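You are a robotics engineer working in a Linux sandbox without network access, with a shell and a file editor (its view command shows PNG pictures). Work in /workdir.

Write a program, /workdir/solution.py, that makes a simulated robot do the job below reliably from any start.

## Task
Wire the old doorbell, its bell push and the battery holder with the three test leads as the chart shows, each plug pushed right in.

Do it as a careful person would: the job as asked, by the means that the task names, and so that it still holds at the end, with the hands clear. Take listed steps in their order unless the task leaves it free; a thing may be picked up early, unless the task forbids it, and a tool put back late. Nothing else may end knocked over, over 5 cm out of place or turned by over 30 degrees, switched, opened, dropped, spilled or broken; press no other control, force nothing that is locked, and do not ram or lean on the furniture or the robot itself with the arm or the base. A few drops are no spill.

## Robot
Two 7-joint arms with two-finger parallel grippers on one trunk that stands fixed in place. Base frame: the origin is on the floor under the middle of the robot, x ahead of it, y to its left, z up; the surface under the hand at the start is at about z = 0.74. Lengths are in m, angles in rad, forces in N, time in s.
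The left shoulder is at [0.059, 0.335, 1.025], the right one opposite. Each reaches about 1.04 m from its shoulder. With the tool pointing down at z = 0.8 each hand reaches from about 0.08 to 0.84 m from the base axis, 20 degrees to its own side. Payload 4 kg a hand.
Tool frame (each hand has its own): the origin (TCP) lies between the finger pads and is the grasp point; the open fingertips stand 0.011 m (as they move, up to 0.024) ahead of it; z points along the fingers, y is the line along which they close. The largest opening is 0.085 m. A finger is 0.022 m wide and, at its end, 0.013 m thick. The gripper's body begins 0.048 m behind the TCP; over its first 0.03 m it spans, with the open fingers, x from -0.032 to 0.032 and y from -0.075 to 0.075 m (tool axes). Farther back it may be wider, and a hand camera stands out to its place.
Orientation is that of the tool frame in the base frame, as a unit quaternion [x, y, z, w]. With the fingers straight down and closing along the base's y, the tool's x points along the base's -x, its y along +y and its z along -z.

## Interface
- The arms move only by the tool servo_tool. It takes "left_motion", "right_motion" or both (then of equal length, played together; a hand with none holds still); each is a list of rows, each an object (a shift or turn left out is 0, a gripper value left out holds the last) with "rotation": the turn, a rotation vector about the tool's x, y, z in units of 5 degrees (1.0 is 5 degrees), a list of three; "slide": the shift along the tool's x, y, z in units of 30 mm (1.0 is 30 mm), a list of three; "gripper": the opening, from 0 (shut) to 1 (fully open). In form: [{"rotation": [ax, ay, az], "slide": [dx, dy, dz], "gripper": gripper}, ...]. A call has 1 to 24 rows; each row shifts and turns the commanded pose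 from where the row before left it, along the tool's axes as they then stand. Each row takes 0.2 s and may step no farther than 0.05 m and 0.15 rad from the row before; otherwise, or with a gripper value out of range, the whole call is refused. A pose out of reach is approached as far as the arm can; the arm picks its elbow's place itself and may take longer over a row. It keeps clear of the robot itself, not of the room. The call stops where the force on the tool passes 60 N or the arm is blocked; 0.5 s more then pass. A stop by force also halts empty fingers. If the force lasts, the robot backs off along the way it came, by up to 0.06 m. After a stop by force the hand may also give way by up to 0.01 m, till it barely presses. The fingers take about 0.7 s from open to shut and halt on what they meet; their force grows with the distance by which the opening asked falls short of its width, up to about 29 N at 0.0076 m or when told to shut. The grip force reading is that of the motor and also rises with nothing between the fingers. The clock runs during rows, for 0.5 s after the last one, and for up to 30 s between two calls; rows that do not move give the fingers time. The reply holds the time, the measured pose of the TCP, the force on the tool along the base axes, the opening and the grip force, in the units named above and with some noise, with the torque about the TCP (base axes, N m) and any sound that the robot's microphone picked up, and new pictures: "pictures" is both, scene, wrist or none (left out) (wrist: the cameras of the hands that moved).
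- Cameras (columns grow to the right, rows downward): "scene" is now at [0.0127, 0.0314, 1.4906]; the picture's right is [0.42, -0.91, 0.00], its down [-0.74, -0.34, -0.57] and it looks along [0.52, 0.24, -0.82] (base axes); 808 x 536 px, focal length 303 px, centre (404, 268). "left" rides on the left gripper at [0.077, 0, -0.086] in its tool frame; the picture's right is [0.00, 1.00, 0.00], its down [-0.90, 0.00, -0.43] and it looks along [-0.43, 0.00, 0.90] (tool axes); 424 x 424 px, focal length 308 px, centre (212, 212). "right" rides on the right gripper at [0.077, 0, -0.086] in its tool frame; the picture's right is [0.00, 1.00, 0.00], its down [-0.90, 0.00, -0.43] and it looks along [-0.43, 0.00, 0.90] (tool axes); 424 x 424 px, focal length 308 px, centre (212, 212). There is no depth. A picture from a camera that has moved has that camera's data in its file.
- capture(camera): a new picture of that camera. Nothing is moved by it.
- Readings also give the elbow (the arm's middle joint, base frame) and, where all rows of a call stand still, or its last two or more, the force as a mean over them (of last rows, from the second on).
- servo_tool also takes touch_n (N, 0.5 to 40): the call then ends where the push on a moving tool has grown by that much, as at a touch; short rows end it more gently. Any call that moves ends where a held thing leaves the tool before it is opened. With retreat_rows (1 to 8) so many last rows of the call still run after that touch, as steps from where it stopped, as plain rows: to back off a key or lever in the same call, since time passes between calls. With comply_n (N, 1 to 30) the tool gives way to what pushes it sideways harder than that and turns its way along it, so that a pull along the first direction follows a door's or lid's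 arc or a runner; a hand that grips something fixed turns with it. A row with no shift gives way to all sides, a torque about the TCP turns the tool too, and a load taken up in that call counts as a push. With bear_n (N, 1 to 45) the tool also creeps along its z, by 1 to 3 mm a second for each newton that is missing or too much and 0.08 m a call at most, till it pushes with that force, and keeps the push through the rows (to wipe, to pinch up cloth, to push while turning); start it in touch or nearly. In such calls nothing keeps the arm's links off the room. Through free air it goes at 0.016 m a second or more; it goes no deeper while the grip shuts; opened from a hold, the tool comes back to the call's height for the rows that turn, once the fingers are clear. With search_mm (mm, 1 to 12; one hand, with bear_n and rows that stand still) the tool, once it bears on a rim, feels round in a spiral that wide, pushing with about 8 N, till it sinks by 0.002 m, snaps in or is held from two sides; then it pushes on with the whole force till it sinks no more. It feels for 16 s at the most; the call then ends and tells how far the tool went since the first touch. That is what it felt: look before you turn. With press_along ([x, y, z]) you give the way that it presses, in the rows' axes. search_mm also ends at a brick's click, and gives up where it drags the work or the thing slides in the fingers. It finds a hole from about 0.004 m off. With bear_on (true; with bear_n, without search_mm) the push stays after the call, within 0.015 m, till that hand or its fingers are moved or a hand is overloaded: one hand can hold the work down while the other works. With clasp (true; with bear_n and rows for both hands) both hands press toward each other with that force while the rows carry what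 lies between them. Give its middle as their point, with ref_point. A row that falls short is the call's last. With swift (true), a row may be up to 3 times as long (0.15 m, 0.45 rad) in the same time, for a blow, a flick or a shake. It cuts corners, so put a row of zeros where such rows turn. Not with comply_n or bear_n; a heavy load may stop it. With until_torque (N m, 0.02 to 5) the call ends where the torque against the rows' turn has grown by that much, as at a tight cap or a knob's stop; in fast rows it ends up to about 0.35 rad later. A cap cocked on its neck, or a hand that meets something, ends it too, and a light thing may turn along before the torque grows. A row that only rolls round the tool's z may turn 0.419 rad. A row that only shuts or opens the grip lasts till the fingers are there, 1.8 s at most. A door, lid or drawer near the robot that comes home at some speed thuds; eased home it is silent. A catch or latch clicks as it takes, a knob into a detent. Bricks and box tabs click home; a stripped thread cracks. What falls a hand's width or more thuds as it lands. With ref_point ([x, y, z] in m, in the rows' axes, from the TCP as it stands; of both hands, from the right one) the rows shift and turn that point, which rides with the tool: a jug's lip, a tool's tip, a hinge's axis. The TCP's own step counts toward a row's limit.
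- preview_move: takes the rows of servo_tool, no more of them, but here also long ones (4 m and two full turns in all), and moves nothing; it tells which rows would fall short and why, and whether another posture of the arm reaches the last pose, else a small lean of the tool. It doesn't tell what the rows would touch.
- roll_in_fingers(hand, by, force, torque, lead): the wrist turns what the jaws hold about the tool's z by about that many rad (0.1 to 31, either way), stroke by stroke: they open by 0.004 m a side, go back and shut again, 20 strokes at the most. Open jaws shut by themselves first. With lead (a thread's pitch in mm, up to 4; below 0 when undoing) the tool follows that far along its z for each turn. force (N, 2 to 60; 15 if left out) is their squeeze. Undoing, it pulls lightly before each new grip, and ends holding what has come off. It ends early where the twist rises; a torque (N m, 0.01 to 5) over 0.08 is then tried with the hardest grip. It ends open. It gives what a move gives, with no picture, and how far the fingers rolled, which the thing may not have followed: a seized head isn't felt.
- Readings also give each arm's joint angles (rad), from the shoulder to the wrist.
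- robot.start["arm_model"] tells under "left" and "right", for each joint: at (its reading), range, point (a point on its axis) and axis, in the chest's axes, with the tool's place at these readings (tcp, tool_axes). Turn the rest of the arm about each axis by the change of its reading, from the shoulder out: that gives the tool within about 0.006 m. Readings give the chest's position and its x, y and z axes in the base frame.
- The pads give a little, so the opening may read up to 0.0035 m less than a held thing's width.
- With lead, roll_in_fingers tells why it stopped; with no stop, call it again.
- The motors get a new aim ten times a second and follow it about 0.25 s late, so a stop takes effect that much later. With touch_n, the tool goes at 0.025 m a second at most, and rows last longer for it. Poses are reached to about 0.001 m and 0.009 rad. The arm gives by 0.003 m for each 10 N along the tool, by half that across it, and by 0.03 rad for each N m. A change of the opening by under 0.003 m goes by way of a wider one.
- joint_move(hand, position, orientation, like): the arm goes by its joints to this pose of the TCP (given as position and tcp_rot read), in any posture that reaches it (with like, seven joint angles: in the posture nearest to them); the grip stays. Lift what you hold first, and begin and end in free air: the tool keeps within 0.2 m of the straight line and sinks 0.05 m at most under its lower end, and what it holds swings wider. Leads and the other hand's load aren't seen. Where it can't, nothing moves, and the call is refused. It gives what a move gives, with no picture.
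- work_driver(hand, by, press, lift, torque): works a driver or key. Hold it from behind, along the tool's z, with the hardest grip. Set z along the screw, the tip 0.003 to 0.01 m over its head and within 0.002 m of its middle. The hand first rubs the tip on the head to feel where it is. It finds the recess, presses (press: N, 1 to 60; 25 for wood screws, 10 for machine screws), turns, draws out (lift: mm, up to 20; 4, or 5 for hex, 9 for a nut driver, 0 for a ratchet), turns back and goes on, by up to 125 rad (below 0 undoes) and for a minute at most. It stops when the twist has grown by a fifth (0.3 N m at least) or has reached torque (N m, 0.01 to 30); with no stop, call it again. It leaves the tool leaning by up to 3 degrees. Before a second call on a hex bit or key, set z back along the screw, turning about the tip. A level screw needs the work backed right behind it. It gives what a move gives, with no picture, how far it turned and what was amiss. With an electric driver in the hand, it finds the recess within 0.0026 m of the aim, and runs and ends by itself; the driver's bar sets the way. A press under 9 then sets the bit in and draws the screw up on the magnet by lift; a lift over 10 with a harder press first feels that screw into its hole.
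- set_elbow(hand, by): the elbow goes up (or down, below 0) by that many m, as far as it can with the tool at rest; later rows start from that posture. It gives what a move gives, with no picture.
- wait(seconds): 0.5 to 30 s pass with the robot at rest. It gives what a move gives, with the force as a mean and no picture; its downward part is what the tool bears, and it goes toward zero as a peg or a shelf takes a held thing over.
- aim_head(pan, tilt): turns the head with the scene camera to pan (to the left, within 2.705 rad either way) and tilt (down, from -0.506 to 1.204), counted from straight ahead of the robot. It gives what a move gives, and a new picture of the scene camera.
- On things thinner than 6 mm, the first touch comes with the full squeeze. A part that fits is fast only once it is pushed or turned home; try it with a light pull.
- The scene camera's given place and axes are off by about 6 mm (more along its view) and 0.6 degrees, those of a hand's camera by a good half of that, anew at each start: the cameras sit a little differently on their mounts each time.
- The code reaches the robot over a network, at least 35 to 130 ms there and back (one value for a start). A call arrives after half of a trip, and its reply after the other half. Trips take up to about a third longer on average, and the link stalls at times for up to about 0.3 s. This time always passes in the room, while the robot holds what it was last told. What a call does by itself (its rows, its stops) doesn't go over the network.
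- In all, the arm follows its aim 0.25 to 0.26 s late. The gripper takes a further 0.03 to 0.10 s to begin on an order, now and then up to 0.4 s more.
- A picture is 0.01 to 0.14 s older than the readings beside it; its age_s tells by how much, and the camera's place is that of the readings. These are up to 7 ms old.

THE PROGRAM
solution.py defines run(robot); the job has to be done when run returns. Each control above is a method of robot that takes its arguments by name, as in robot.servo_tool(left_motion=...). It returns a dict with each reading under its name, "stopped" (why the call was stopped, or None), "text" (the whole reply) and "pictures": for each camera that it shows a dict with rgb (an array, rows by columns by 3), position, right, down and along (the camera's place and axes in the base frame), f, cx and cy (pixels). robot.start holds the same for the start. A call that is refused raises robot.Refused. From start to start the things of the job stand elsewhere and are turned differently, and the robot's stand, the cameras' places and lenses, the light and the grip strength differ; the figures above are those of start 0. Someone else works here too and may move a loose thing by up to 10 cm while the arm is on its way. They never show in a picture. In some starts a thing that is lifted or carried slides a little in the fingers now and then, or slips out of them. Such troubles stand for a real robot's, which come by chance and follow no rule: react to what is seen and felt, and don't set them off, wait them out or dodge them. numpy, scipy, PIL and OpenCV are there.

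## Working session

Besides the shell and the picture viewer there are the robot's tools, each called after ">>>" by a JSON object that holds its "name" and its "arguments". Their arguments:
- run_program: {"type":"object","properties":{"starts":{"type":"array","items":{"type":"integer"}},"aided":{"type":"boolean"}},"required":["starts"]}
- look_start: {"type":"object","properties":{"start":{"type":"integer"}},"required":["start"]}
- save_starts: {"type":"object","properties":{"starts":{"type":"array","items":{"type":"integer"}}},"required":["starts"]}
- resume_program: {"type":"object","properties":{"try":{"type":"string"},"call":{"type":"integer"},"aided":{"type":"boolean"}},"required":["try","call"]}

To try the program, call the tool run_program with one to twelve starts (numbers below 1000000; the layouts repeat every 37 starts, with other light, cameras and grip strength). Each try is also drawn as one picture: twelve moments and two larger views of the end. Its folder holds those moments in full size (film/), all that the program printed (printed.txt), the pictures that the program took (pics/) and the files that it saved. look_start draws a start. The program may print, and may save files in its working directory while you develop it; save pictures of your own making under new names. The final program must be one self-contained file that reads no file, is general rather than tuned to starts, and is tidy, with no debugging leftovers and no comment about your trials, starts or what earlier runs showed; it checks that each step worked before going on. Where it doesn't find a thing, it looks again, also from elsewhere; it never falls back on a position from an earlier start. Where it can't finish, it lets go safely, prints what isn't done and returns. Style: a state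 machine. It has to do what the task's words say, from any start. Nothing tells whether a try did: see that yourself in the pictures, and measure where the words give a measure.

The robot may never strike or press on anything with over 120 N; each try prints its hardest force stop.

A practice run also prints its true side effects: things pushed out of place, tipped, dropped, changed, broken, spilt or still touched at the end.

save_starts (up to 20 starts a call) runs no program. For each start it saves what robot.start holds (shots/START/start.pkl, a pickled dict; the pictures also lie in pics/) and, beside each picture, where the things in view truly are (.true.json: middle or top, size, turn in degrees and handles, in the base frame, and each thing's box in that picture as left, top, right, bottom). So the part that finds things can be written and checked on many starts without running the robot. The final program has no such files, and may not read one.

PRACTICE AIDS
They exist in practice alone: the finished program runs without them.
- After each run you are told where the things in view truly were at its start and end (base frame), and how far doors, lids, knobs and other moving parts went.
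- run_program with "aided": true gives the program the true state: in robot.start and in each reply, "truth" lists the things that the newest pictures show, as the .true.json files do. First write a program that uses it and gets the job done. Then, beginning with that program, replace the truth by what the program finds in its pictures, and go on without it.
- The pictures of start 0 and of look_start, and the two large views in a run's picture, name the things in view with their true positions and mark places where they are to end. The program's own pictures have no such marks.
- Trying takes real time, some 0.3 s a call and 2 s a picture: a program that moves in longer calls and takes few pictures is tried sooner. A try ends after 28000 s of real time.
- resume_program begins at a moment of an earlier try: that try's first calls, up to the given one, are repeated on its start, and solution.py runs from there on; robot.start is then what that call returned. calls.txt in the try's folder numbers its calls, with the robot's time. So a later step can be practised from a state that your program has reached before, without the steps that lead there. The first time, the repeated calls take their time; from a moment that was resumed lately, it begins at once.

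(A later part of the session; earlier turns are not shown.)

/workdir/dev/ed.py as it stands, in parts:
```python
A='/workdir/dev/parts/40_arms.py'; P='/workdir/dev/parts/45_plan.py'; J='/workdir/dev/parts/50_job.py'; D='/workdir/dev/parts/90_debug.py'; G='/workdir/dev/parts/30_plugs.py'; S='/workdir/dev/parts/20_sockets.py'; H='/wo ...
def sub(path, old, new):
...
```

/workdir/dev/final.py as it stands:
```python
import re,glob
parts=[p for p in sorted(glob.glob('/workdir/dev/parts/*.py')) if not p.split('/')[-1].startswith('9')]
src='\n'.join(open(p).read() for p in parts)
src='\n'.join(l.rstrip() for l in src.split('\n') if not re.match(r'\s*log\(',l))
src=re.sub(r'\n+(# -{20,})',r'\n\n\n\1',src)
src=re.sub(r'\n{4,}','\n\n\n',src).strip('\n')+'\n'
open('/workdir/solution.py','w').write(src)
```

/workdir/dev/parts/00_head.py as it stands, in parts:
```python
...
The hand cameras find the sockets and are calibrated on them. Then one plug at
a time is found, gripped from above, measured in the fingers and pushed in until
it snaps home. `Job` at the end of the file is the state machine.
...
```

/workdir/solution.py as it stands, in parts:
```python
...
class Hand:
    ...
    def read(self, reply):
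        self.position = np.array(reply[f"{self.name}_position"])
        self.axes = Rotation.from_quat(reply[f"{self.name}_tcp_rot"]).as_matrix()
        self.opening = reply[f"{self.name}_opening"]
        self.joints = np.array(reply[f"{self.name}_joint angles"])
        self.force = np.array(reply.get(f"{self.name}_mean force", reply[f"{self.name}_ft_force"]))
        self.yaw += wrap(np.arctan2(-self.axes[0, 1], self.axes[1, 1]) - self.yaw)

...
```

```bash
cd /workdir && sed -n 520,1100p solution.py
```

```text
    start = max(trials, key=lambda trial: match_in(views, trial))
    return fit_plug(views, start, build, (0.005, 0.0002, 0.0001))


def match_in(views, plug):
    return overall_match([Patch(view, plug) for view in views], plug)


def plug_guesses(view, colour, board):
    """Where the colour is as thick as a plug in this view, as plugs flat on the table."""
    mask = view.masks[colour] > 0.5
    bridged = mask | (ndimage.binary_closing(mask, iterations=4) & (view.trusted(colour) < 0.5))
    thickness = ndimage.distance_transform_edt(bridged)
    pixels = np.argwhere(thickness > 2)[:, ::-1]
    places = view.on_level(pixels, board.table_z + BODY_WIDTH / 2)
    radii = thickness[pixels[:, 1], pixels[:, 0]] * view.depth(places) / view.focal
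    ahead, left, _ = board.local(places).T
    keep = (radii > 0.0042) & (ahead < 0.085) & (ahead > -0.36) & (np.abs(left) < 0.55)
    places, radii, guesses = places[keep], radii[keep], []
    while len(places) and len(guesses) < 5:
        group = np.linalg.norm(places - places[radii.argmax()], axis=1) < 0.02
        middle = places[group & (radii > 0.75 * radii.max())].mean(0)
        places, radii = places[~group], radii[~group]
        turned = [Plug(colour, middle, frame(yaw)) for yaw in np.radians(np.arange(0, 180, 15))]
        patch = Patch(view, turned[0])
        guesses.append(min(turned, key=patch.cost))
    return guesses


def tail_share(views, plug):
    """How much more of its colour lies behind the plug, at the cable, than at the pin."""
    def coloured(distance):
        points = plug.centre + grid(distance, np.arange(-2, 3) * 0.002, [0.0]) @ plug.axes.T
        return np.mean([view.sample(view.masks[plug.colour], points).mean() for view in views])
    reach = np.array([0.024, 0.028, 0.032])
    return coloured(-reach) - coloured(reach)


def settle_plug(views, guess):
    """The best fit near a guess: flat on the table, on an edge, or resting on something."""
    flat = fit_flat(views, guess)
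    if len(views) < 2:
        return flat
    lies = ((0.002, -0.3), (0.002, 0.3), (0.003, 0.0), (0.008, 0.0), (0.014, 0.0))
    raised = [Plug(flat.colour, view.on_level(view.project(guess.centre), guess.centre[2] + up),
                   frame(flat.yaw, 0.0, roll)) for view in views[:2] for up, roll in lies]
    free = fit_free(views, max([flat] + raised, key=lambda trial: match_in(views, trial)))
    is_raised = free.centre[2] > flat.centre[2] + 0.0018 or free.is_rolled
    return free if is_raised and free.match > flat.match + 0.02 else flat


def oriented(views, view, guess):
    """The plug near a guess made in one view, with its pin at the right end; or None."""
    patch, ends = Patch(view, guess), []
    for turn in (0, np.pi):
        trials = [Plug(guess.colour, guess.along(shift), frame(guess.yaw + turn))
                  for shift in np.arange(-3, 4) * 0.003]
        ends.append(fit_flat([view], min(trials, key=patch.cost)))
    if max(end.match for end in ends) < 0.5:
        return None
    return max((fit_flat(views, end) for end in ends),
               key=lambda end: end.match + 0.4 * tail_share(views, end))


def loose_plugs(views, colour, board, known):
    """The plugs of a colour that lie on the table, best first; `known` are those last seen."""
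    found = []

    def is_found(guess):
        return any(np.linalg.norm(plug.centre - guess.centre) < 0.012 for plug in found)

    for plug in known:
        if plug.colour == colour and match_in(views, plug) > 0.4:
            again = fit_flat(views, replace(plug, centre=board.on_table(plug.centre)))
            if again.match > 0.6 and np.linalg.norm(again.centre - plug.centre) < 0.004:
                found.append(again)
    for view in views:
        for guess in plug_guesses(view, colour, board):
            plug = None if is_found(guess) else oriented(views, view, guess)
            if plug is not None:
                plug = plug if plug.match > 0.82 else settle_plug(views, plug)
                found += [plug] * (plug.match > 0.58)
    kept = []
    for plug in sorted(found, key=lambda plug: -plug.match):
        if all(np.linalg.norm(plug.centre - other.centre) > 0.0135 for other in kept):
            kept.append(plug)
    return kept


# ---------------------------------------------------------------- cables

def lies_over(views, upper, lower):
    """By how many crossings the lead of colour `upper` seems to lie over the other."""
    votes = 0
    for view in views:
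        masks = [view.masks[colour] > 0.4 for colour in (upper, lower)]
        pieces = [ndimage.label(mask, np.ones((3, 3)))[0] for mask in masks]
        near = [ndimage.binary_dilation(mask, iterations=3) for mask in masks]
        contacts, count = ndimage.label(ndimage.binary_dilation(near[0] & near[1], iterations=2))
        for contact in range(1, count + 1):
            top, bottom = (np.count_nonzero(np.bincount(piece[contacts == contact])[1:] > 5)
                           for piece in pieces)
            votes += np.sign(bottom - top) * (top > 0 and bottom > 0)
    return votes / len(views)


def trace_cable(views, plug, table_z, step=0.006, count=30):
    """Follow the cable from the plug's boot: its points, and how well each one is seen."""
    images = [np.dstack([cv2.GaussianBlur(view.masks[plug.colour], (0, 0), 1.2),
                         np.ones(view.hidden.shape)]) * view.trusted(plug.colour)[..., None]
              for view in views]
    choices = grid(np.radians(np.arange(-30, 31, 7.5)), (-0.002, -0.001, 0, 0.001, 0.002))
    paths = np.r_[plug.along(-BOOT_BEHIND), 1.0][None, None]
    yaws, scores = np.array([plug.yaw + np.pi]), np.zeros(1)
    for _ in range(count):
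        parent, choice = np.divmod(np.arange(len(paths) * len(choices)), len(choices))
        turn, rise = choices[choice].T
        yaws = yaws[parent] + turn
        points = paths[parent, -1, :3] + np.c_[step * np.cos(yaws), step * np.sin(yaws), rise]
        points[:, 2] = np.maximum(points[:, 2], table_z + CABLE_RADIUS)
        coloured, in_sight = sum(view.sample(image, points) for view, image in zip(views, images)).T
        seen = (coloured + 0.3) / (in_sight + 1)
        scores = scores[parent] + seen - 0.5 * turn ** 2 - (points[:, 2] - table_z)
        order = np.argsort(-scores)
        _, first = np.unique(np.round(points[order] / 0.001), axis=0, return_index=True)
        best = order[np.sort(first)[:120]]
        paths = np.concatenate([paths[parent[best]], np.c_[points, seen][best, None]], 1)
        yaws, scores = yaws[best], scores[best]
    return paths[0, :, :3], paths[0, :, 3]


class Clutter:
    """Where other leads may be in space, next to a part of one that is to be gripped."""

    def __init__(self, views, colour, own_box):
        self.views, self.images = views, []
        for view in views:
            own = view.masks[colour] * ~view.covered([own_box.points()], 2)
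            rest = sum(mask for name, mask in view.masks.items() if name != colour)
            self.images.append(np.float32(np.where(view.hidden, 2.0, np.minimum(own + rest, 1))))

    def volume_in(self, box, step=0.002):
        """Cubic mm of the box that are coloured in every view, of two or more, that shows them."""
        points = box.points(step)
        values = np.array([view.sample(image, points, 2.0)
                           for view, image in zip(self.views, self.images)])
        filled = (values.min(0) > 0.4) & ((values < 1.01).sum(0) >= 2)
        return filled.mean() * np.abs(np.prod(np.subtract(box.high, box.low))) * 1e9


# ---------------------------------------------------------------- arms

CAMERA_IN_TOOL = np.array([0.077, 0.0, -0.086])
CAMERA_LEAN = np.radians(25.4)
ROW_TURN = 0.13
MAX_ROWS = 24
# Joint angles with the elbow up and out, and the wrist free to turn to its own side.
EASY_POSTURE = (-0.7, 0.3, -0.95, 1.75, 0.3, 1.2, 2.6)


def row(start, end):
    """The servo row from one (position, axes) to another."""
    turn = Rotation.from_matrix(start[1].T @ end[1]).as_rotvec()
    return {"rotation": (turn / np.radians(5)).tolist(),
            "slide": ((end[0] - start[0]) @ start[1] / 0.03).tolist()}


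def between(start, end, step, turn):
    """Poses from just after `start` to `end`, at most `step` and `turn` apart."""
    swing = np.hypot(end.yaw - start.yaw, end.tilt - start.tilt)
    count = int(max(np.linalg.norm(end.position - start.position) / step, swing / turn)) + 1
    return [Pose(start.position + share * (end.position - start.position),
                 start.yaw + share * (end.yaw - start.yaw),
                 start.tilt + share * (end.tilt - start.tilt))
            for share in np.arange(1, count + 1) / count]


def looking_at(target, yaw, tilt, distance):
    """The pose whose camera sees the target from that far, well above the fingertips."""
    pose = Pose(target, yaw, tilt)
    sight = frame(yaw, tilt + CAMERA_LEAN - np.radians(5)) @ -UP
    return pose.shifted(-sight * distance - pose.axes @ CAMERA_IN_TOOL)


class Hand:
    """What is known of one arm: its readings, its aim and its camera."""

    def __init__(self, name, start):
        self.name = name
        self.side = 1 if name == "left" else -1
        self.mount = np.zeros(6)
        self.table_colour = None
        self.yaw = 0.0
        self.read(start)
        self.aim_here()
        model = start["arm_model"][name]
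        joints = np.array(model["point"])
        self.shoulder = joints[1] + start["chest position"]
        self.length = np.linalg.norm(joints[3] - joints[1]) + np.linalg.norm(joints[5] - joints[3])
        self.wrist_to_tcp = np.linalg.norm(model["tcp"] - joints[5])
        self.rest = Pose(np.array([0.42, self.side * 0.34, 1.02]), self.side * 0.3)

    def read(self, reply):
        self.position = np.array(reply[f"{self.name}_position"])
        self.axes = Rotation.from_quat(reply[f"{self.name}_tcp_rot"]).as_matrix()
        self.opening = reply[f"{self.name}_opening"]
        self.joints = np.array(reply[f"{self.name}_joint angles"])
        self.force = np.array(reply.get(f"{self.name}_mean force", reply[f"{self.name}_ft_force"]))
        self.yaw += wrap(np.arctan2(-self.axes[0, 1], self.axes[1, 1]) - self.yaw)

    @property
    def pose(self):
        tilt = np.arctan2(self.axes[:, 2] @ heading(self.yaw), -self.axes[2, 2])
        return Pose(self.position, self.yaw, tilt)

    @property
    def cramped(self):
        """Whether the elbow has swung far in or out, or the wrist is flipped."""
        return not -1.22 < self.joints[2] < -0.3 or self.joints[5] < 0

    def aim_here(self):
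        """Count further rows from where the tool is, not from where it was sent."""
        self.aim, self.aim_axes = self.pose, self.axes

    def steps(self, waypoints, step, turn):
        ends = [self.aim] + list(waypoints)
        return [pose for a, b in zip(ends, ends[1:]) for pose in between(a, b, step, turn)]

    def rows(self, poses):
        frames = [(self.aim.position, self.aim_axes)] + [(p.position, p.axes) for p in poses]
        return [row(a, b) for a, b in zip(frames, frames[1:])]

    def stretch(self, pose):
        """The share of the arm's length that this pose takes."""
        wrist = pose.position - pose.axes[:, 2] * self.wrist_to_tcp
        return np.linalg.norm(wrist - self.shoulder) / self.length


class Arms:
    """Moves and pictures, in terms of poses in the base frame."""

    def __init__(self, robot):
        self.robot = robot
        self.left, self.right = Hand("left", robot.start), Hand("right", robot.start)
        self.hands = (self.left, self.right)
        self.snapped = False         # whether a snap has been heard since this was reset

    def other(self, hand):
        return self.right if hand is self.left else self.left

    def take(self, reply):
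        for hand in self.hands:
            hand.read(reply)
        self.snapped |= "snap" in reply["text"].partition("heard:")[2].partition("\n")[0]
        return reply

    def servo(self, rows, **options):
        """Play rows, given by hand; the shorter list is filled up with rows of rest."""
        count = max(map(len, rows.values()))
        motions = {f"{hand.name}_motion": own + [{}] * (count - len(own))
                   for hand, own in rows.items()}
        reply = self.take(self.robot.servo_tool(**motions, **options))
        if reply["stopped"] and "touch_n" not in options:
            print(f"A move was cut short: {reply['stopped']}")
        return reply

    def travel(self, paths, step=0.04, opening=None, settle=0, **options):
        """Lead hands through their waypoints together; False if they were stopped."""
        poses = {hand: hand.steps(path, step, ROW_TURN) for hand, path in paths.items()}
        batch = MAX_ROWS - settle
        while poses:
            rows = {hand: hand.rows(own[:batch]) for hand, own in poses.items()}
            for hand, own in poses.items():
                hand.aim = own[:batch][-1]
                hand.aim_axes = hand.aim.axes
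                if opening and hand in opening:
                    rows[hand][0]["gripper"] = opening[hand] / FULL_OPENING
                if len(own) <= batch:
                    rows[hand] += [{}] * settle
            stopped = self.servo(rows, **options)["stopped"]
            for hand in poses:
                turn = Rotation.from_matrix(hand.axes.T @ hand.aim_axes).magnitude()
                shift = np.linalg.norm(hand.position - hand.aim.position)
                if stopped or shift > 0.01 or turn > 0.04:
                    hand.aim_here()
            if stopped:
                return False
            poses = {hand: own[batch:] for hand, own in poses.items() if own[batch:]}
        return True

    def move(self, hand, *waypoints, opening=None, **options):
        opening = None if opening is None else {hand: opening}
        return self.travel({hand: waypoints}, opening=opening, **options)

    def limber(self, hand):
        """Take an arm to rest by its joints, in the easy posture, if it can go there."""
        turn = Rotation.from_matrix(hand.rest.axes).as_quat()
        try:
            self.take(self.robot.joint_move(hand=hand.name, position=hand.rest.position.tolist(),
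                                            orientation=turn.tolist(), like=list(EASY_POSTURE)))
        except self.robot.Refused as refusal:
            print(f"The {hand.name} arm could not change its posture from here: {refusal}")
        hand.aim_here()

    def rise(self, z):
        """Lift each hand that is lower straight up to this height."""
        for hand in self.hands:
            if hand.position[2] < z - 0.01:
                hand.aim_here()
                self.move(hand, hand.aim.shifted(UP * (z - hand.position[2])), step=0.03)

    def home_in(self, hand, target, miss, tolerance):
        """Take out what a move to `target` left of its error; miss() gives that error."""
        for _ in range(5):
            error = miss()
            if np.linalg.norm(error) < tolerance:
                break
            hand.aim = target.shifted(-0.75 * error)
            hand.aim_axes = hand.aim.axes
            self.move(hand, target, settle=1)

    def slide(self, hand, by, count, settle=0, **options):
        """Shift the tool by a vector in `count` rows, without turning it."""
        rows = [{"slide": (by @ hand.aim_axes / count / 0.03).tolist()}] * count
        stopped = self.servo({hand: rows + [{}] * settle}, **options)["stopped"]
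        hand.aim = hand.aim.shifted(by)
        if stopped:
            hand.aim_here()
        return not stopped

    def grip(self, hand, opening):
        self.servo({hand: [{"gripper": opening / FULL_OPENING}, {}]})

    def in_reach(self, hand, waypoints):
        """Whether the arm can follow the waypoints, with the other one at rest."""
        other = self.other(hand)
        rows = {hand: hand.rows(hand.steps(waypoints, 1.0, 1.0)),
                other: other.rows(other.steps([other.rest], 1.0, 1.0))}
        count = len(rows[hand])
        if count > MAX_ROWS:
            return False
        try:
            reply = self.robot.preview_move(**{
                f"{h.name}_motion": (own + [{}] * count)[:count] for h, own in rows.items()})
        except self.robot.Refused:
            return False
        return f"{hand.name} hand would fall short" not in reply["text"]

    def picture(self, hand):
        return self.robot.capture(camera=hand.name)["pictures"][hand.name]

    def view(self, hand):
        return ColourView(self.picture(hand), hand.mount, hand.table_colour,
                          finger_boxes(hand.position, hand.axes, hand.opening))


# ---------------------------------------------------------------- planning

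GRIP_OPENING, LOOK_OPENING, TUG_OPENING = 0.0215, 0.045, 0.017
CARRY_HEIGHT = 0.062
STAND_OFF = 0.016
MAX_STRETCH = 0.965
LOOP_DEPTH = 0.14            # how far a short lead's loop hangs out from its sockets
TILTS = np.radians([8, 14, 20, 26, 32, 38])
MAX_TILT = np.radians(48)    # beyond this the hand's camera comes down on the table
SEAT_SHIFTS = np.array([-1, -4, 1.5, -7, -10, -13]) / 1000
PARK_SHIFTS = np.concatenate([SEAT_SHIFTS, np.array([5, 9, 13, -16]) / 1000])


@dataclass
class Hold:
    """A plug as it sits in a hand: its middle and axes in the tool frame."""
    colour: str
    centre: np.ndarray
    axes: np.ndarray

    @classmethod
    def of(cls, plug, tool):
        """The pads centre the plug and square it; the rest of its pose stays."""
        centre = (plug.centre - tool.position) @ tool.axes * [1, 0, 1]
        pin = unit(plug.axes[:, 0] @ tool.axes * [1, 0, 1])
        return cls(plug.colour, centre, np.column_stack([pin, [0, 1, 0], np.cross(pin, [0, 1, 0])]))

    def plug(self, tool):
        return Plug(self.colour, tool.position + tool.axes @ self.centre, tool.axes @ self.axes)

    def slid(self, slide):
        """This hold after a shift along the tool's axes and a turn between the pads."""
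        return Hold(self.colour, self.centre + slide[:3], frame(0, slide[3]) @ self.axes)

    def seen_in(self, view, tool, turn):
        """The held plug as it best fits the view, turned between the pads by about that much."""
        patch = Patch(view, self.plug(tool))
        start = min(map(self.slid, grid(np.arange(-2, 3) * 0.002, [0], (0, 0.004), [turn])),
                    key=lambda hold: patch.cost(hold.plug(tool)))
        plug = fit_plug([view], start.plug(tool), lambda slide: start.slid(slide).plug(tool),
                        (0.003, 0.0005, 0.003, 0.03), blur=0.001)
        return plug, patch.cost(plug)

    def has_slid(self, view, tool):
        """Whether the hand's own camera shows the plug's ends elsewhere, or its pin reared up."""
        def ends(plug):
            corners = np.array([(BODY_LENGTH, 0, BODY_WIDTH), (-BODY_LENGTH, 0, -BODY_WIDTH)]) / 2
            return view.project(plug.centre + corners @ plug.axes.T)[:, 1]

        by_edges = tool.opening > BODY_WIDTH + 0.002
        hold = replace(self, axes=self.axes @ frame(0, 0, by_edges * np.pi / 4))
        seen, cost = hold.seen_in(view, tool, 0.0)
        _, cost_reared = hold.seen_in(view, tool, 0.6)
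        moved = np.abs(ends(seen) - ends(hold.plug(tool))).max()
        return seen.match < 0.6 or moved > 4.5 or cost_reared < 0.82 * cost

    @property
    def level_tilt(self):
        """The tool's tilt at which the plug lies level."""
        return np.arctan2(self.axes[2, 0], -self.axes[0, 0])

    def pose_for(self, centre, yaw):
        """The tool's pose that has the plug level, with its middle at `centre`."""
        pose = Pose(centre, yaw, self.level_tilt)
        return pose.shifted(-pose.axes @ self.centre)


@dataclass
class Errand:
    """A plug that one hand takes to socket k, or only to a better spot on the table."""
    plug: Plug
    k: int
    hand: Hand
    tilt: float
    shift: float             # of the pads along the plug, from its middle
    spot: Plug = None
    lift: float = 0.0        # of the fingertips, to clear a cable on the table
    covered: bool = False    # by a cable, so that it is drawn out backwards

    @property
    def grip(self):
        tilt = min(self.tilt + self.plug.pitch, MAX_TILT)
        pose = Pose(self.plug.along(self.shift), self.plug.yaw, tilt)
        rise = 0.0013 + self.lift - self.plug.breadth / 2 + 0.011 * np.sin(self.tilt)
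        return pose.shifted(UP * rise - pose.axes[:, 2] * tip_reach(BODY_WIDTH))

    @property
    def opening(self):
        return GRIP_OPENING + self.plug.breadth - BODY_WIDTH

    @property
    def approach(self):
        return self.grip.shifted(-self.grip.axes[:, 2] * 0.04)

    @property
    def looks(self):
        """Two poses over the plug, from which it is measured."""
        grip = self.grip
        return grip.shifted(UP * 0.14 + heading(grip.yaw) * 0.02), grip.shifted(UP * 0.055)


class Bench:
    """What is known of the work, and the moves that it allows."""

    def __init__(self, board, hands):
        self.board, self.hands = board, hands
        self.seated = set()
        self.loose = []
        self.views = []

    # -- sockets and seated leads

    def home_plug(self, k):
        """The plug as it sits when right in socket k."""
        yaw = self.board.socket_yaw(k)
        return Plug(CHART[k], self.board.sockets[k] - heading(yaw) * (BODY_LENGTH / 2 + 0.0012),
                    frame(yaw))

    def at_socket(self, hold, k, depth):
        """The tool's pose with the pin's tip that deep in socket k."""
        yaw = self.board.socket_yaw(k)
        return hold.pose_for(self.board.sockets[k] + heading(yaw) * (depth - TIP_AHEAD), yaw)

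    def sockets_of(self, colour):
        return [k for k in range(6) if CHART[k] == colour]

    def free_sockets(self, colour):
        return [k for k in self.sockets_of(colour) if k not in self.seated]

    def slack(self, colour, point):
        """How much of a lead is left over beyond this point, if its other end is plugged in."""
        return min((LEAD_REACH[colour] - np.linalg.norm(point - self.board.sockets[k])
                    for k in self.sockets_of(colour) if k in self.seated), default=np.inf)

    def under_loop(self, colour, point, margin=0.03):
        """Whether the point lies under the lead of this colour once that is plugged in."""
        ahead, left, _ = self.board.local(point)
        first, second = self.board.local(self.board.sockets[self.sockets_of(colour)])[:, 1]
        if colour == "yellow":
            across = min(abs(left - first), abs(left - second))
        else:
            across = max(left - first, second - left)
        return max(across, -ahead - LOOP_DEPTH) < margin

    def trapped(self, colour, point, margin=0.0):
        """Whether the point lies in the loop of another short lead that is plugged in."""
        return any(self.under_loop(other, point, margin) for other in ("red", "blue")
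                   if other != colour and not self.free_sockets(other))

    def table_view(self, view):
        return view.without(self.board.housings + [self.home_plug(k).box() for k in self.seated])

    # -- the order of the work

    def next_plugs(self, colour):
        """(plug, socket) for the plugs of a lead that may go in next."""
        plugs = sorted((plug for plug in self.loose if plug.colour == colour),
                       key=lambda plug: -self.board.local(plug.centre)[1])
        free = self.free_sockets(colour)
        if len(plugs) == 1:
            free.sort(key=lambda k: np.linalg.norm(self.board.sockets[k] - plugs[0].centre))
        return list(zip(plugs, free))

    def leading(self, colour):
        """The (plug, socket) to begin a lead with: a short one is drawn out to its outer socket."""
        pairs = self.next_plugs(colour)
        if colour != "yellow" and len(pairs) == 2:
            return [max(pairs, key=lambda pair: abs(pair[1] - 2.5))]
        return pairs

    def in_the_way(self, colour):
        """(plug, socket) for the plugs that this short lead's loop would shut in."""
        if colour == "yellow" or len(self.free_sockets(colour)) < 2:
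            return []
        return [(plug, k) for other in COLOURS if other != colour for plug, k in self.leading(other)
                if self.under_loop(colour, plug.centre)]

    def rank(self, plug, k):
        """Lower goes first: a begun short lead, the long lead, then the upper short lead."""
        colour = plug.colour
        begun = len(self.free_sockets(colour)) == 1
        if colour == "yellow":
            outside = abs(self.board.local(plug.centre)[1])
            return 1.5 - outside
        if begun:
            return 0.0
        other = "red" if colour == "blue" else "blue"
        below = len(self.free_sockets(other)) == 2 and lies_over(self.views, other, colour) > 0.2
        behind = (plug, k) not in self.leading(colour)
        return 2.0 + 0.3 * bool(self.in_the_way(colour)) + 0.6 * below + 4.0 * behind

    # -- room for the hand

    def clearance(self, pose, opening, plug):
        """The least gap from the hand to the devices and to all plugs but this one."""
        boxes = hand_boxes(pose, opening)
        surface = np.concatenate([box.points(0.012) for box in boxes])
        gaps = [box.distance(surface).min() - 0.002 for box in self.board.boxes]
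        for other in self.loose + [self.home_plug(k) for k in self.seated]:
            if (np.linalg.norm(other.centre - plug.centre) > 0.012
                    and np.linalg.norm(other.centre - pose.position) < 0.12):
                points = np.concatenate([other.box(BODY_LENGTH / 2).points(0.004),
                                         [other.along(-0.021), other.along(0.02)]])
                gaps += [box.distance(points).min() for box in boxes]
        return min(gaps)

    def has_room(self, errand):
        return (self.clearance(errand.grip, errand.opening, errand.plug) > 0.0005
                and self.clearance(errand.looks[1], LOOK_OPENING, errand.plug) > 0.0)

    def spot_cost(self, spot):
        """How bad a place on the table is for a plug to wait in."""
        ahead, left, _ = self.board.local(spot.centre)
        if not -TABLE_DEPTH + 0.05 < ahead < -0.06 or abs(left) > 0.38:
            return np.inf
        if self.slack(spot.colour, spot.centre) < 0.06:
            return np.inf
        cost = sum((1.0 if other == "yellow" else 3.0) * self.under_loop(other, spot.centre, 0.048)
                   for other in COLOURS if other != spot.colour)
        points = Box(spot.centre, spot.axes, (-0.025, -0.028, -0.003), (0.035, 0.028, -0.003))
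        return cost + 6.0 * np.mean([view.sample(np.float32(view.others[spot.colour]),
                                                 points.points(0.003)) for view in self.views])

    # -- errands
```

```bash
cd /workdir && sed -n 1100,1716p solution.py
```

```text
    def route(self, errand, hold, start):
        """Waypoints from the grip to just before the socket, or just over the spot."""
        board, held = self.board, hold.plug(start)
        points = [start.shifted(UP * 0.012)]
        if errand.covered:
            points = [start.shifted(UP * 0.004),
                      start.shifted(UP * 0.006 - heading(start.yaw) * 0.035)]
        if errand.spot is not None:
            over = hold.pose_for(errand.spot.centre + UP * 0.018, errand.spot.yaw)
            return points + [points[-1].shifted(UP * 0.008), over]
        ahead, left, _ = board.local(hold.plug(points[-1]).centre)
        points.append(hold.pose_for(board.place(min(ahead, -0.075), left, CARRY_HEIGHT), start.yaw))
        yaw, front = board.socket_yaw(errand.k), self.at_socket(hold, errand.k, -STAND_OFF)
        other = {"red": "blue", "blue": "red"}.get(held.colour)
        if other and len(self.free_sockets(held.colour)) == 2 and not self.free_sockets(other):
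            beyond = board.local(board.sockets[errand.k])[1] * 1.5
            points.append(hold.pose_for(board.place(-0.085, beyond, CARRY_HEIGHT), yaw))
        return points + [front.shifted(UP * (CARRY_HEIGHT - SOCKET_HEIGHT) - heading(yaw) * 0.024),
                         front]

    def path(self, errand):
        """All the poses that the errand takes the hand through."""
        grip = errand.grip
        hold = Hold.of(errand.plug, grip)
        pushed = [] if errand.spot else [self.at_socket(hold, errand.k, PIN_LENGTH + 0.008)]
        return [*errand.looks, grip, *self.route(errand, hold, grip), *pushed]

    def effort(self, errand):
        stretch = max(errand.hand.stretch(pose) for pose in self.path(errand))
        if stretch > MAX_STRETCH:
            return np.inf
        return (10 * max(stretch - 0.88, 0)
                + 2 * abs(errand.tilt - np.radians(14))
                + 0.5 * max(-errand.hand.side * errand.plug.yaw, 0)
                + 40 * abs(errand.shift + 0.001))

    def errands(self, plug, k, spot=None):
        """The ways to take the plug to socket k or to a spot, the easiest first."""
        options = []
        for tilt in TILTS:
            trials = (Errand(plug, k, self.hands[0], tilt, shift, spot)
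                      for shift in (PARK_SHIFTS if spot else SEAT_SHIFTS))
            errand = next(filter(self.has_room, trials), None)
            if errand:
                options += [replace(errand, hand=hand) for hand in self.hands]
        ranked = sorted(((self.effort(errand), n) for n, errand in enumerate(options)))
        return [options[n] for effort, n in ranked if effort < np.inf]

    def parking_spots(self, plug, k):
        """Places near the plug from which a hand can take it on to socket k, the best first."""
        _, left, _ = self.board.local(plug.centre)
        ranked = []
        for ahead, aside in grid(np.arange(-0.23, -0.07, 0.02), np.arange(-0.21, 0.22, 0.03)):
            centre = self.board.place(ahead, left + aside, BODY_WIDTH / 2)
            spot = Plug(plug.colour, centre, frame(np.clip(plug.yaw, -0.35, 0.35)))
            way = np.linalg.norm(centre - plug.centre)
            if way > 0.025:
                ranked.append((self.spot_cost(spot) + 6 * way + 3 * abs(aside), len(ranked), spot))
        for cost, _, spot in sorted(ranked):
            if cost < np.inf and min(self.effort(Errand(spot, k, hand, tilt, -0.001))
                                     for hand, tilt in product(self.hands, TILTS[1:5])) < 1.2:
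                yield spot

    def best_grip(self, errand, views):
        """The errand with the pads where cables hinder them least, and how much they do."""
        clutter = Clutter(views, errand.plug.colour, errand.plug.box(0.034))
        options = []
        for shift, lift in product(PARK_SHIFTS if errand.spot else SEAT_SHIFTS, (0.0, 0.004)):
            trial = replace(errand, shift=shift, lift=lift)
            if self.has_room(trial):
                hindrance = clutter.volume_in(swept(trial.grip, trial.opening))
                options.append((hindrance + 3000 * abs(shift + 0.001) + 4000 * lift,
                                len(options), hindrance, trial))
        if not options:
            return errand, np.inf
        _, _, hindrance, best = min(options)
        above = Box(best.plug.centre, best.plug.axes, (-0.015, -0.008, 0.005), (0.035, 0.008, 0.04))
        return replace(best, covered=clutter.volume_in(above) > 40), hindrance

    def tugs(self, plug, views):
        """Ways to draw the plug into the open by its cable: (hand, grip, end), the best first."""
        cable, seen = trace_cable(views, plug, self.board.table_z)
        options = []
        for n in range(3, len(cable) - 2, 2):
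            point, yaw = cable[n], bearing(cable[n - 2] - cable[n + 2])
            certainty = seen[n - 1:n + 2].min()
            if certainty < 0.38:
                continue
            tips = max(point[2] - 0.006, self.board.table_z + 0.0004)
            grip = Pose(np.r_[point[:2], tips + tip_reach(0.004)], yaw)
            own = Box(point, frame(yaw), (-0.03, -0.005, -0.004), (0.03, 0.005, 0.004))
            cost = (0.04 * n - certainty + 3 * self.trapped(plug.colour, point, 0.025)
                    + Clutter(views, plug.colour, own).volume_in(swept(grip, TUG_OPENING)) / 100)
            drag, spot_cost = self.best_drag(plug, point)
            for hand in self.hands:
                grip = replace(grip, yaw=hand.side * 0.9 + wrap(2 * (yaw - hand.side * 0.9)) / 2)
                end = grip.shifted(drag + UP * 0.003)
                stretch = max(hand.stretch(grip), hand.stretch(end))
                if stretch < MAX_STRETCH and self.clearance(grip, TUG_OPENING, plug) > 0.001:
                    options.append((cost + spot_cost + stretch, len(options), hand, grip, end))
        return [option[2:] for option in sorted(options) if option[0] < np.inf]

    def best_drag(self, plug, point):
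        """The drag of this point of the cable that leaves the plug best off, and its cost."""
        options, tail = [], np.linalg.norm((plug.centre - point)[:2])
        for length, angle in grid((0.04, 0.07, 0.10, 0.13), np.radians(np.arange(0, 360, 20))):
            drag = heading(angle) * length
            trailing = (plug.centre - point - drag) * [1, 1, 0]
            pulled = np.linalg.norm(trailing) - tail
            if pulled > 0.03 and self.board.local(point + drag)[0] > -TABLE_DEPTH + 0.015:
                spot = Plug(plug.colour, plug.centre - unit(trailing) * pulled,
                            frame(bearing(trailing)))
                taut = max(tail - self.slack(plug.colour, point + drag), 0)
                options.append((self.spot_cost(spot) + 5 * length + 0.4 * abs(spot.yaw)
                                + 100 * taut, len(options), drag))
        cost, _, drag = min(options, default=(np.inf, 0, np.zeros(3)))
        return drag, cost


def swept(grip, opening):
    """The room that the fingers pass through on their way down and as they shut."""
    half, tip = opening / 2 + 0.0135, tip_reach(opening)
    return Box(grip.position, grip.axes, (-0.011, -half, tip - 0.04), (0.011, half, tip - 0.001))


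# ---------------------------------------------------------------- the job

MAX_ERRANDS = 80
MAX_SEATINGS, MAX_TUGS, MAX_PUSHES = 14, 7, 4        # for each socket
ARM_STIFFNESS = 4000         # N per m, on the stiff side
# Where the pin is tried, in turn, from where its socket is thought to be: (left, up) in mm.
FEELERS = np.array([(0, 0), (0, 1.6), (0, -1.6), (1.3, 0.5), (-1.3, 0.5),
                    (0, 3.4), (0, -3.4)]) / 1000
# Where the two hands hover to see the table, in turn:
# (beyond the devices' fronts, left of the middle, half the distance between the hands).
STATIONS = ((-0.14, 0, 0.19), (-0.25, 0, 0.30), (-0.07, 0.1, 0.18), (-0.07, -0.1, 0.18))


class State(Enum):
    LIMBER = auto()
    FIND_DEVICES = auto()
    CALIBRATE = auto()
    SURVEY = auto()
    CHOOSE = auto()
    LOOK = auto()
    GRIP = auto()
    CARRY = auto()
    ALIGN = auto()
    ENTER = auto()
    DRAW_BACK = auto()
    PUSH = auto()
    RELEASE = auto()
    SET_DOWN = auto()
    LET_GO = auto()
    TUG = auto()
    WITHDRAW = auto()
    INSPECT = auto()
    REGRIP = auto()
    FINISH = auto()
    END = auto()


class Job:
    """The state machine: each state's method does one step, checks it and names the next."""

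    def __init__(self, robot):
        self.arms = Arms(robot)
        self.board = self.bench = None
        self.errand = None           # what a hand is about
        self.target = None           # the plug to be drawn out by its cable
        self.hold = None             # how the plug sits in that hand
        self.misses = 0
        self.tries = Counter()       # by (what, socket)
        self.hindered = []           # plugs that could not be gripped as they lay
        self.not_home = set()        # sockets whose plug has yet to snap home

    def run(self):
        state = State.LIMBER
        while state is not State.END:
            try:
                state = getattr(self, state.name.lower())()
            except self.arms.robot.Refused as refusal:
                print(f"A call was refused in the step {state.name}: {refusal}")
                state = self.after_refusal(state)
        seated = self.bench.seated if self.bench else ()
        missing = [TERMINALS[k] for k in range(6) if k not in seated or k in self.not_home]
        print("No plug right in at: " + ", ".join(missing) if missing
              else "All six plugs are right in.")

    def attempt(self, what, k, limit):
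        """Count an attempt, unless there have been too many."""
        self.tries[what, k] += 1
        return self.tries[what, k] <= limit

    def report(self, trouble):
        print(f"The {self.errand.plug.colour} plug for {TERMINALS[self.errand.k]} {trouble}.")

    def after_refusal(self, state):
        """Put down what is held, then begin anew from a look at the table, or give up."""
        for hand in self.arms.hands:
            hand.aim_here()
        if state is State.FINISH or not self.attempt("refusal", None, 8):
            return State.END
        if self.hold is not None:
            supported = state in (State.SET_DOWN, State.PUSH, State.RELEASE)
            return State.LET_GO if supported else State.SET_DOWN
        return State.WITHDRAW if self.bench and self.tries["refusal", None] < 6 else State.FINISH

    def limber(self):
        """Bring a cramped arm back into the easy posture, well above the devices."""
        for hand in self.arms.hands:
            for height in (0.23, 0.32):
                if hand.cramped:
                    self.arms.rise(TABLE_Z + height)
                    self.arms.limber(hand)
        return State.SURVEY if self.bench else State.FIND_DEVICES

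    # -- finding the devices

    def find_devices(self):
        """Look over the table, from more places if need be, for three pairs of sockets."""
        pairs = []
        for x, y in ((0.51, 0.0), (0.47, 0.07), (0.47, -0.07), (0.56, 0.0)):
            self.arms.travel({hand: [Pose(np.array([x, y + hand.side * 0.16, 0.95]), 0.0, 0.45)]
                              for hand in self.arms.hands}, settle=1)
            for hand in self.arms.hands:
                pairs += socket_pairs(View(self.arms.picture(hand)))
            middles = device_row(pairs)
            if middles is not None:
                across = unit(middles[0] - middles[2])
                self.board = Board(np.array([middle + side * across * SOCKET_SPACING / 2
                                             for middle in middles for side in (1, -1)]))
                return State.CALIBRATE
        print("The sockets of the three devices were not found.")
        return State.FINISH

    def sight_sockets(self, hand, swing):
        """Show one hand's camera its four nearest sockets from several sides."""
        board, other, sightings = self.board, self.arms.other(hand), []
        own = (0, 1, 2, 3) if hand.side > 0 else (5, 4, 3, 2)
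        for seen, yaw, tilt, distance in ((own[:2], 45, 25, 0.18), (own[:2], 5, 40, 0.16),
                                          (own, 0, 10, 0.26), (own[2:], -22, 25, 0.18)):
            pose = looking_at(board.sockets[list(seen)].mean(0),
                              board.yaw + hand.side * np.radians(yaw + swing),
                              np.radians(tilt), distance)
            self.arms.travel({hand: [pose], other: [other.rest]}, settle=3)
            picture = self.arms.picture(hand)
            for k in seen:
                pixel = ring_pixel(View(picture), board.sockets[k], 0.022)
                if pixel is not None:
                    sightings.append((hand.name, picture, k, pixel))
            if len(seen) == 4:
                hand.table_colour = np.median(picture["rgb"][:150].reshape(-1, 3), axis=0)
        self.arms.move(hand, hand.aim.shifted(UP * 0.04))
        return sightings

    def calibrate(self):
        """Fit the sockets and the cameras' mounts; look from more sides till the fit is sound."""
        sightings = []
        for swing in (0, 12, -8):
            for hand in self.arms.hands:
                sightings += self.sight_sockets(hand, swing)
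            if len(sightings) < 14:
                continue
            sockets, mounts, errors = adjust(sightings, self.board.sockets)
            good = Counter((name, k) for (name, _, k, _), error in zip(sightings, errors)
                           if error < 1.0)
            if len(good) == 8 and min(good.values()) >= 2:
                self.board = Board(sockets)
                self.bench = Bench(self.board, self.arms.hands)
                for hand in self.arms.hands:
                    hand.mount = mounts[hand.name]
                return State.LIMBER
        print("The sockets could not be measured.")
        return State.FIND_DEVICES if self.attempt("calibrate", None, 1) else State.FINISH

    # -- finding the plugs

    def views_from(self, station):
        ahead, middle, apart = station
        self.arms.travel({hand: [Pose(self.board.place(ahead, middle + hand.side * apart, 0.27),
                                      self.board.yaw + hand.side * 0.1)]
                          for hand in self.arms.hands}, settle=2,
                         opening=dict.fromkeys(self.arms.hands, FULL_OPENING))
        return [self.arms.view(hand) for hand in self.arms.hands]

    def survey(self):
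        """Find the loose plugs; where one is missing, look again from elsewhere."""
        bench = self.bench
        wanted = Counter(CHART[k] for k in range(6) if k not in bench.seated)
        if not wanted:
            return State.INSPECT
        bench.views, found = [], {}
        for station in STATIONS:
            bench.views += map(bench.table_view, self.views_from(station))
            for colour, count in wanted.items():
                if len(found.get(colour, ())) < count:
< truncated lines 299-309 >
        self.errand = next((errand for errand in errands[:6]
                            if self.arms.in_reach(errand.hand, self.bench.path(errand))), None)
        return self.errand is not None

    def take_on_parking(self, plug, k):
        return any(self.take_on(self.bench.errands(plug, k, spot))
                   for spot in islice(self.bench.parking_spots(plug, k), 3))

    def is_hindered(self, plug):
        return any(np.linalg.norm((plug.centre - other.centre)[:2]) < 0.013
                   for other in self.hindered)

    def is_caught(self, plug):
        return self.is_hindered(plug) or self.bench.trapped(plug.colour, plug.centre)

    def choose(self):
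        """Pick the next plug, and whether to plug it in, move it aside or draw it out."""
        bench = self.bench
        if not self.attempt("errand", None, MAX_ERRANDS):
            return State.FINISH
        options = []
        for plug, k in sum(map(bench.next_plugs, COLOURS), []):
            errands = bench.errands(plug, k)
            awkward = self.is_caught(plug) or not errands
            rank = bench.rank(plug, k) + 1.7 * awkward + 0.5 * self.tries["seat", k]
            options.append((rank, k, plug, errands))
        for _, k, plug, errands in sorted(options, key=lambda option: option[:2]):
            for other, j in bench.in_the_way(plug.colour):
                if self.attempt("clear", j, 3):
                    self.target = other
                    return State.LOOK if self.take_on_parking(other, j) else State.TUG
            self.target = plug
            tug_first = self.is_caught(plug) and self.tries["tug", k] <= self.tries["seat", k]
            if tug_first and self.attempt("tug", k, MAX_TUGS):
                return State.TUG
            if self.take_on(errands) and self.attempt("seat", k, MAX_SEATINGS):
                return State.LOOK
            if self.attempt("park", k, 3) and self.take_on_parking(plug, k):
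                return State.LOOK
            if self.attempt("tug", k, MAX_TUGS):
                return State.TUG
        return State.INSPECT

    # -- picking a plug up

    def look(self):
        """Measure the plug from close by, and place the pads clear of other leads."""
        errand, hand, bench = self.errand, self.errand.hand, self.bench
        other, views = self.arms.other(hand), []
        for stage in range(2):
            self.arms.travel({hand: [errand.looks[stage]], other: [other.rest]}, settle=2,
                             opening={hand: LOOK_OPENING})
            views.append(bench.table_view(self.arms.view(hand)))
            plug = fit_flat(views, errand.plug)
            if plug.match < 0.6 or np.linalg.norm(plug.centre - errand.plug.centre) > 0.012:
                return State.WITHDRAW
            errand.plug = replace(plug, axes=frame(plug.yaw, errand.plug.pitch))
        centre = self.board.on_table(errand.plug.centre)
        errand.plug = settle_plug(views + bench.views[:2], replace(errand.plug, centre=centre))
        if errand.plug.centre[2] > centre[2] + 0.001 or errand.plug.is_rolled:
            views += self.look_across(views)
        self.errand, hindrance = bench.best_grip(errand, views + bench.views)
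        if hindrance == np.inf or (hindrance > 120 and not self.is_hindered(errand.plug)):
            self.hindered.append(errand.plug)
            return State.WITHDRAW
        return State.GRIP

    def look_across(self, views):
        """Measure a plug that does not lie flat from its side as well; gives the further views."""
        errand, hand, plug = self.errand, self.errand.hand, self.errand.plug
        high = errand.looks[0]
        yaws = sorted(plug.yaw + np.array([1.2, -1.2]), key=lambda yaw: abs(yaw - hand.side * 0.4))
        for yaw, distance in product(yaws, (0.19, 0.24)):
            pose = looking_at(plug.centre, yaw, np.radians(35), distance)
            if (self.bench.clearance(pose, LOOK_OPENING, plug) > 0.01
                    and self.arms.in_reach(hand, [high, pose, high])):
                self.arms.move(hand, high, pose, settle=3)
                across = [self.bench.table_view(self.arms.view(hand))]
                self.arms.move(hand, high)
                errand.plug = fit_aslant(views + across, plug)
                return across
        return []

    def come_down(self, hand, approach, grip, opening):
        """Lower the open fingers to a grip; gives by how much they stay short of it."""
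        self.arms.move(hand, approach, step=0.015, opening=opening, settle=1)
        self.arms.home_in(hand, approach, lambda: approach.position - hand.position, 0.0013)
        if self.arms.move(hand, grip.shifted(-grip.axes[:, 2] * 0.016), step=0.005, touch_n=3.0):
            self.arms.move(hand, grip, step=0.002, touch_n=3.0)
        return (grip.position - hand.position) @ grip.axes[:, 2]

    def grip(self):
        """Shut the fingers on the plug's body; their opening tells whether they have it."""
        errand, hand = self.errand, self.errand.hand
        short = self.come_down(hand, errand.approach, errand.grip, errand.opening)
        if short + errand.lift < 0.009:
            self.arms.grip(hand, 0.0)
        if not self.holding():
            self.hindered.append(errand.plug)
            return State.LET_GO
        self.take_hold()
        return State.CARRY

    def take_hold(self):
        self.hold = Hold.of(self.errand.plug, self.errand.hand)
        self.misses, self.arms.snapped = 0, False

    def holding(self):
        """Whether the opening fits a plug's body: its sides, or its edges if it lay rolled."""
        widest = BODY_WIDTH * (np.sqrt(2) if self.errand.plug.is_rolled else 1)
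        return BODY_WIDTH - 0.0015 < self.errand.hand.opening < widest + 0.0015

    def carry(self):
        """Take the plug to its socket or spot; a pull on the lead ends the move."""
        errand, hand = self.errand, self.errand.hand
        arrived = self.arms.move(hand, *self.bench.route(errand, self.hold, hand.aim),
                                 step=0.02, touch_n=8.0)
        self.hindered.clear()
        if not self.holding():
            self.report("has slipped out of the fingers")
            return State.LET_GO
        return State.ALIGN if arrived and errand.spot is None else State.SET_DOWN

    # -- plugging it in

    def tip_place(self):
        """Where the held pin's tip is from its socket: (into it, to the left, up)."""
        tip, k = self.hold.plug(self.errand.hand).along(TIP_AHEAD), self.errand.k
        return (tip - self.board.sockets[k]) @ frame(self.board.socket_yaw(k))

    def align(self):
        """See whether the plug has slid in the fingers, and set its pin before the hole."""
        hand, k = self.errand.hand, self.errand.k
        if self.misses == len(FEELERS) or self.hold.has_slid(self.arms.view(hand), hand):
            self.report("sits askew in the fingers and is set down to be gripped anew")
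            self.arms.move(hand, hand.aim.shifted(-heading(hand.aim.yaw) * 0.02))
            return State.SET_DOWN
        axes, offset = frame(self.board.socket_yaw(k)), np.r_[0, FEELERS[self.misses]]
        far, near = (self.bench.at_socket(self.hold, k, depth).shifted(axes @ offset)
                     for depth in (-0.01, -0.004))
        self.arms.move(hand, far, near, step=0.005, settle=1)
        self.arms.home_in(hand, near, lambda: axes @ (offset - self.tip_place() * [0, 1, 1]),
                          0.0006)
        return State.ENTER

    def enter(self):
        """Feel the pin into the hole."""
        hand, k = self.errand.hand, self.errand.k
        inward = heading(self.board.socket_yaw(k))
        self.arms.slide(hand, inward * (0.012 - self.tip_place()[0]), 14, touch_n=10.0)
        return State.PUSH if self.holding() and self.tip_place()[0] > 0.0035 else State.DRAW_BACK

    def draw_back(self):
        """The pin has missed the hole: take it off the socket for another try."""
        self.report("has missed the hole")
        self.misses += 1
        inward = heading(self.board.socket_yaw(self.errand.k))
        self.arms.slide(self.errand.hand, -inward * (self.tip_place()[0] + 0.012), 4, settle=1)
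        return State.ALIGN if self.holding() else State.LET_GO

    def press(self, distance):
        """Press the plug inward, giving way to what acts on it sideways; gives the push in N."""
        hand, inward = self.errand.hand, heading(self.board.socket_yaw(self.errand.k))
        sideways = hand.force - inward * (hand.force @ inward)
        self.arms.slide(hand, inward * distance + sideways / ARM_STIFFNESS,
                        2 + int(distance / 0.0013), settle=2)
        return -hand.force @ inward

    def push(self):
        """Push on till the plug snaps, and from there up to its stop."""
        to_go = max(PIN_LENGTH + 0.0045 - self.tip_place()[0], 0.004)
        for _ in range(7):
            force = self.press(min(to_go, 0.013))
            if self.arms.snapped or force > 28 or not self.holding():
                break
            to_go = max(to_go - 0.013, 0.0025)
        if self.arms.snapped:
            self.press(0.0015)
        elif self.tip_place()[0] > PIN_LENGTH + 0.0015:
            return State.DRAW_BACK       # the plug has given way in the fingers
        return State.RELEASE if self.tip_place()[0] > 0.009 else State.DRAW_BACK

    def gap_of(self, k, views):
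        """How far the plug stands out of socket k in these views; None if there is none."""
        home = self.bench.home_plug(k)
        plug = fit_along(views, home)
        gap = (home.centre - plug.centre) @ home.axes[:, 0]
        return gap if plug.match > 0.65 else None

    def release(self):
        """Take the push off, let go, and see that the plug sits right in."""
        hand, k = self.errand.hand, self.errand.k
        inward = heading(self.board.socket_yaw(k))
        self.arms.slide(hand, hand.position - hand.aim.position + inward * 0.001, 2, settle=1)
        self.arms.grip(hand, GRIP_OPENING + 0.004)
        self.hold = None
        clear = hand.aim.shifted(-hand.aim.axes[:, 2] * 0.025)
        self.arms.move(hand, clear, clear.shifted(UP * 0.04), step=0.015, settle=2)
        if self.arms.snapped:
            self.not_home.discard(k)
        else:
            self.not_home.add(k)
        return self.judge(k, [self.arms.view(hand)], State.WITHDRAW)

    def judge(self, k, views, otherwise):
        """Note whether socket k has its plug; one that is not home is gripped anew and pushed."""
        gap = self.gap_of(k, views)
        if gap is None:
            self.bench.seated.discard(k)
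            return otherwise
        self.bench.seated.add(k)
        if gap > 0.002:
            self.not_home.add(k)
        if k not in self.not_home or not self.attempt("push", k, MAX_PUSHES):
            return otherwise
        home = self.bench.home_plug(k)
        plug = replace(home, centre=home.along(-gap))
        self.errand = min((Errand(plug, k, hand, TILTS[2], -0.002) for hand in self.arms.hands),
                          key=lambda errand: errand.hand.stretch(errand.grip))
        return State.REGRIP

    def regrip(self):
        """Take hold of a plug that is not right in."""
        self.report("is not home yet and is pushed again")
        errand, hand = self.errand, self.errand.hand
        other = self.arms.other(hand)
        self.arms.rise(self.board.table_z + 0.17)
        self.arms.move(other, other.rest)
        self.arms.move(hand, errand.looks[0])
        if self.come_down(hand, errand.approach, errand.grip, GRIP_OPENING + 0.003) < 0.006:
            self.arms.grip(hand, 0.0)
        if not self.holding():
            return State.LET_GO
        self.take_hold()
        return State.PUSH

    # -- moving a plug to a better place

    def set_down(self):
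        """Lower the held plug till it touches the table, clear of the devices."""
        hand, board = self.errand.hand, self.board
        ahead, left, height = board.local(self.hold.plug(hand).centre)
        spot = board.place(min(ahead, -0.085), left, BODY_WIDTH / 2)
        low = self.hold.pose_for(spot, hand.yaw)
        self.arms.move(hand, low.shifted(UP * (height - BODY_WIDTH / 2)), step=0.01, touch_n=8.0)
        self.arms.move(hand, low, step=0.003, touch_n=3.0)
        return State.LET_GO

    def let_go(self):
        self.hold = None
        self.arms.grip(self.errand.hand, GRIP_OPENING + 0.004)
        return State.WITHDRAW

    def tug(self):
        """Draw a plug that cannot be gripped into the open, by its cable."""
        plug, bench = self.target, self.bench
        views = bench.views[:2] + [bench.table_view(view)
                                   for view in self.views_from((-0.27, 0.0, 0.2))]
        for hand, grip, end in bench.tugs(plug, views)[:6]:
            approach, other = grip.shifted(UP * 0.045), self.arms.other(hand)
            high = grip.shifted(UP * 0.13)
            if not self.arms.in_reach(hand, [high, grip, end]):
                continue
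            self.arms.travel({hand: [high], other: [other.rest]}, opening={hand: TUG_OPENING})
            self.come_down(hand, approach, grip, TUG_OPENING)
            self.arms.grip(hand, 0.0)
            if 0.001 < hand.opening < 0.0065:
                self.arms.move(hand, hand.aim.shifted(UP * 0.003), end, step=0.01, touch_n=7.0)
            self.arms.grip(hand, TUG_OPENING)
            break
        return State.WITHDRAW

    def withdraw(self):
        """Lift the empty hands clear, before the table is looked over anew."""
        self.arms.rise(self.board.table_z + 0.15)
        return State.LIMBER

    # -- the end

    def inspect(self):
        """Look at each device from close by: are its plugs right in?"""
        bench, board = self.bench, self.board
        if not self.attempt("inspect", None, 6):
            return State.FINISH
        for hand, sockets in ((self.arms.left, (0, 1)), (self.arms.left, (2, 3)),
                              (self.arms.right, (4, 5))):
            other = self.arms.other(hand)
            middle = np.mean([bench.home_plug(k).centre for k in sockets], axis=0)
            self.arms.rise(board.table_z + 0.15)
            self.arms.travel({hand: [looking_at(middle, board.yaw, TILTS[0], 0.2)],
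                              other: [other.rest]}, opening={hand: FULL_OPENING}, settle=2)
            views = [self.arms.view(hand)]
            for k in sockets:
                if self.judge(k, views, None):
                    return State.REGRIP
        for what, k in product(("seat", "park", "tug"), range(6)):
            self.tries[what, k] = 0      # whatever is left is begun afresh
        return State.FINISH if len(bench.seated) == 6 else State.WITHDRAW

    def finish(self):
        """Take both hands clear of the work."""
        self.arms.rise(TABLE_Z + 0.15)
        self.arms.travel({hand: [hand.rest] for hand in self.arms.hands})
        return State.END


def run(robot):
    Job(robot).run()
```

```bash
cd /workdir && python3 - <<'E'
p='dev/parts/00_head.py'
s=open(p).read()
s=s.replace("gripped from above, measured in the fingers and pushed in until","gripped from above, checked in the fingers and pushed in until")
open(p,'w').write(s)
E
cd dev && python3 final.py && python3 lint.py; cd .. && sed -n 1,8p solution.py && sed -n 1395,1412p solution.py && grep -n "log(\|DEBUG\|truth\|open(\|pickle\|imwrite" solution.py; python3 -c "import ast;ast.parse(open('solution.py').read());print('ok')" && cp solution.py dev/keep/final3.py && rm -rf dev/keep/parts_final3 && cp -r dev/parts dev/keep/parts_final3 && md5sum solution.py; python3 -c "
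print([37*(400+ 13*i)+l for i,l in enumerate([15,30,19,17,27,29,7,31,6,18,0,1])])
print([37*(2500+ 911*i)+l for i,l in enumerate([2,3,4,5,8,9,10,11,12,13,14,16])])
print([37*(14500+ 911*i)+l for i,l in enumerate([20,21,22,23,24,25,26,28,32,33,34,35])])
"
```

```text
unused: []
unused members: []
"""Wire the doorbell test circuit: three leads, six banana plugs, six sockets.

The hand cameras find the sockets and are calibrated on them. Then one plug at
a time is found, gripped from above, checked in the fingers and pushed in until
it snaps home. `Job` at the end of the file is the state machine.
"""
from collections import Counter
from copy import copy
            bench.views += map(bench.table_view, self.views_from(station))
            for colour, count in wanted.items():
                if len(found.get(colour, ())) < count:
                    plugs = loose_plugs(bench.views, colour, self.board, bench.loose)
                    found[colour] = plugs[:count]
            if all(len(found[colour]) == count for colour, count in wanted.items()):
                break
        bench.loose = sum(found.values(), [])
        return State.CHOOSE

    # -- choosing what to do next

    def take_on(self, errands):
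        """Make the first of the errands that an arm can follow the present one."""
        self.errand = next((errand for errand in errands[:6]
                            if self.arms.in_reach(errand.hand, self.bench.path(errand))), None)
        return self.errand is not None

195:        reddish = np.log(smooth[..., 0] / smooth[..., 1])
196:        bluish = np.log(smooth[..., 2] / smooth[..., 1])
ok
ed5c6f58bbb5562785256e649693e92d  solution.py
[14815, 15311, 15781, 16260, 16751, 17234, 17693, 18198, 18654, 19147, 19610, 20092]
[92502, 126210, 159918, 193626, 227336, 261044, 294752, 328460, 362168, 395876, 429584, 463293]
[536520, 570228, 603936, 637644, 671352, 705060, 738768, 772477, 806188, 839896, 873604, 907312]
```

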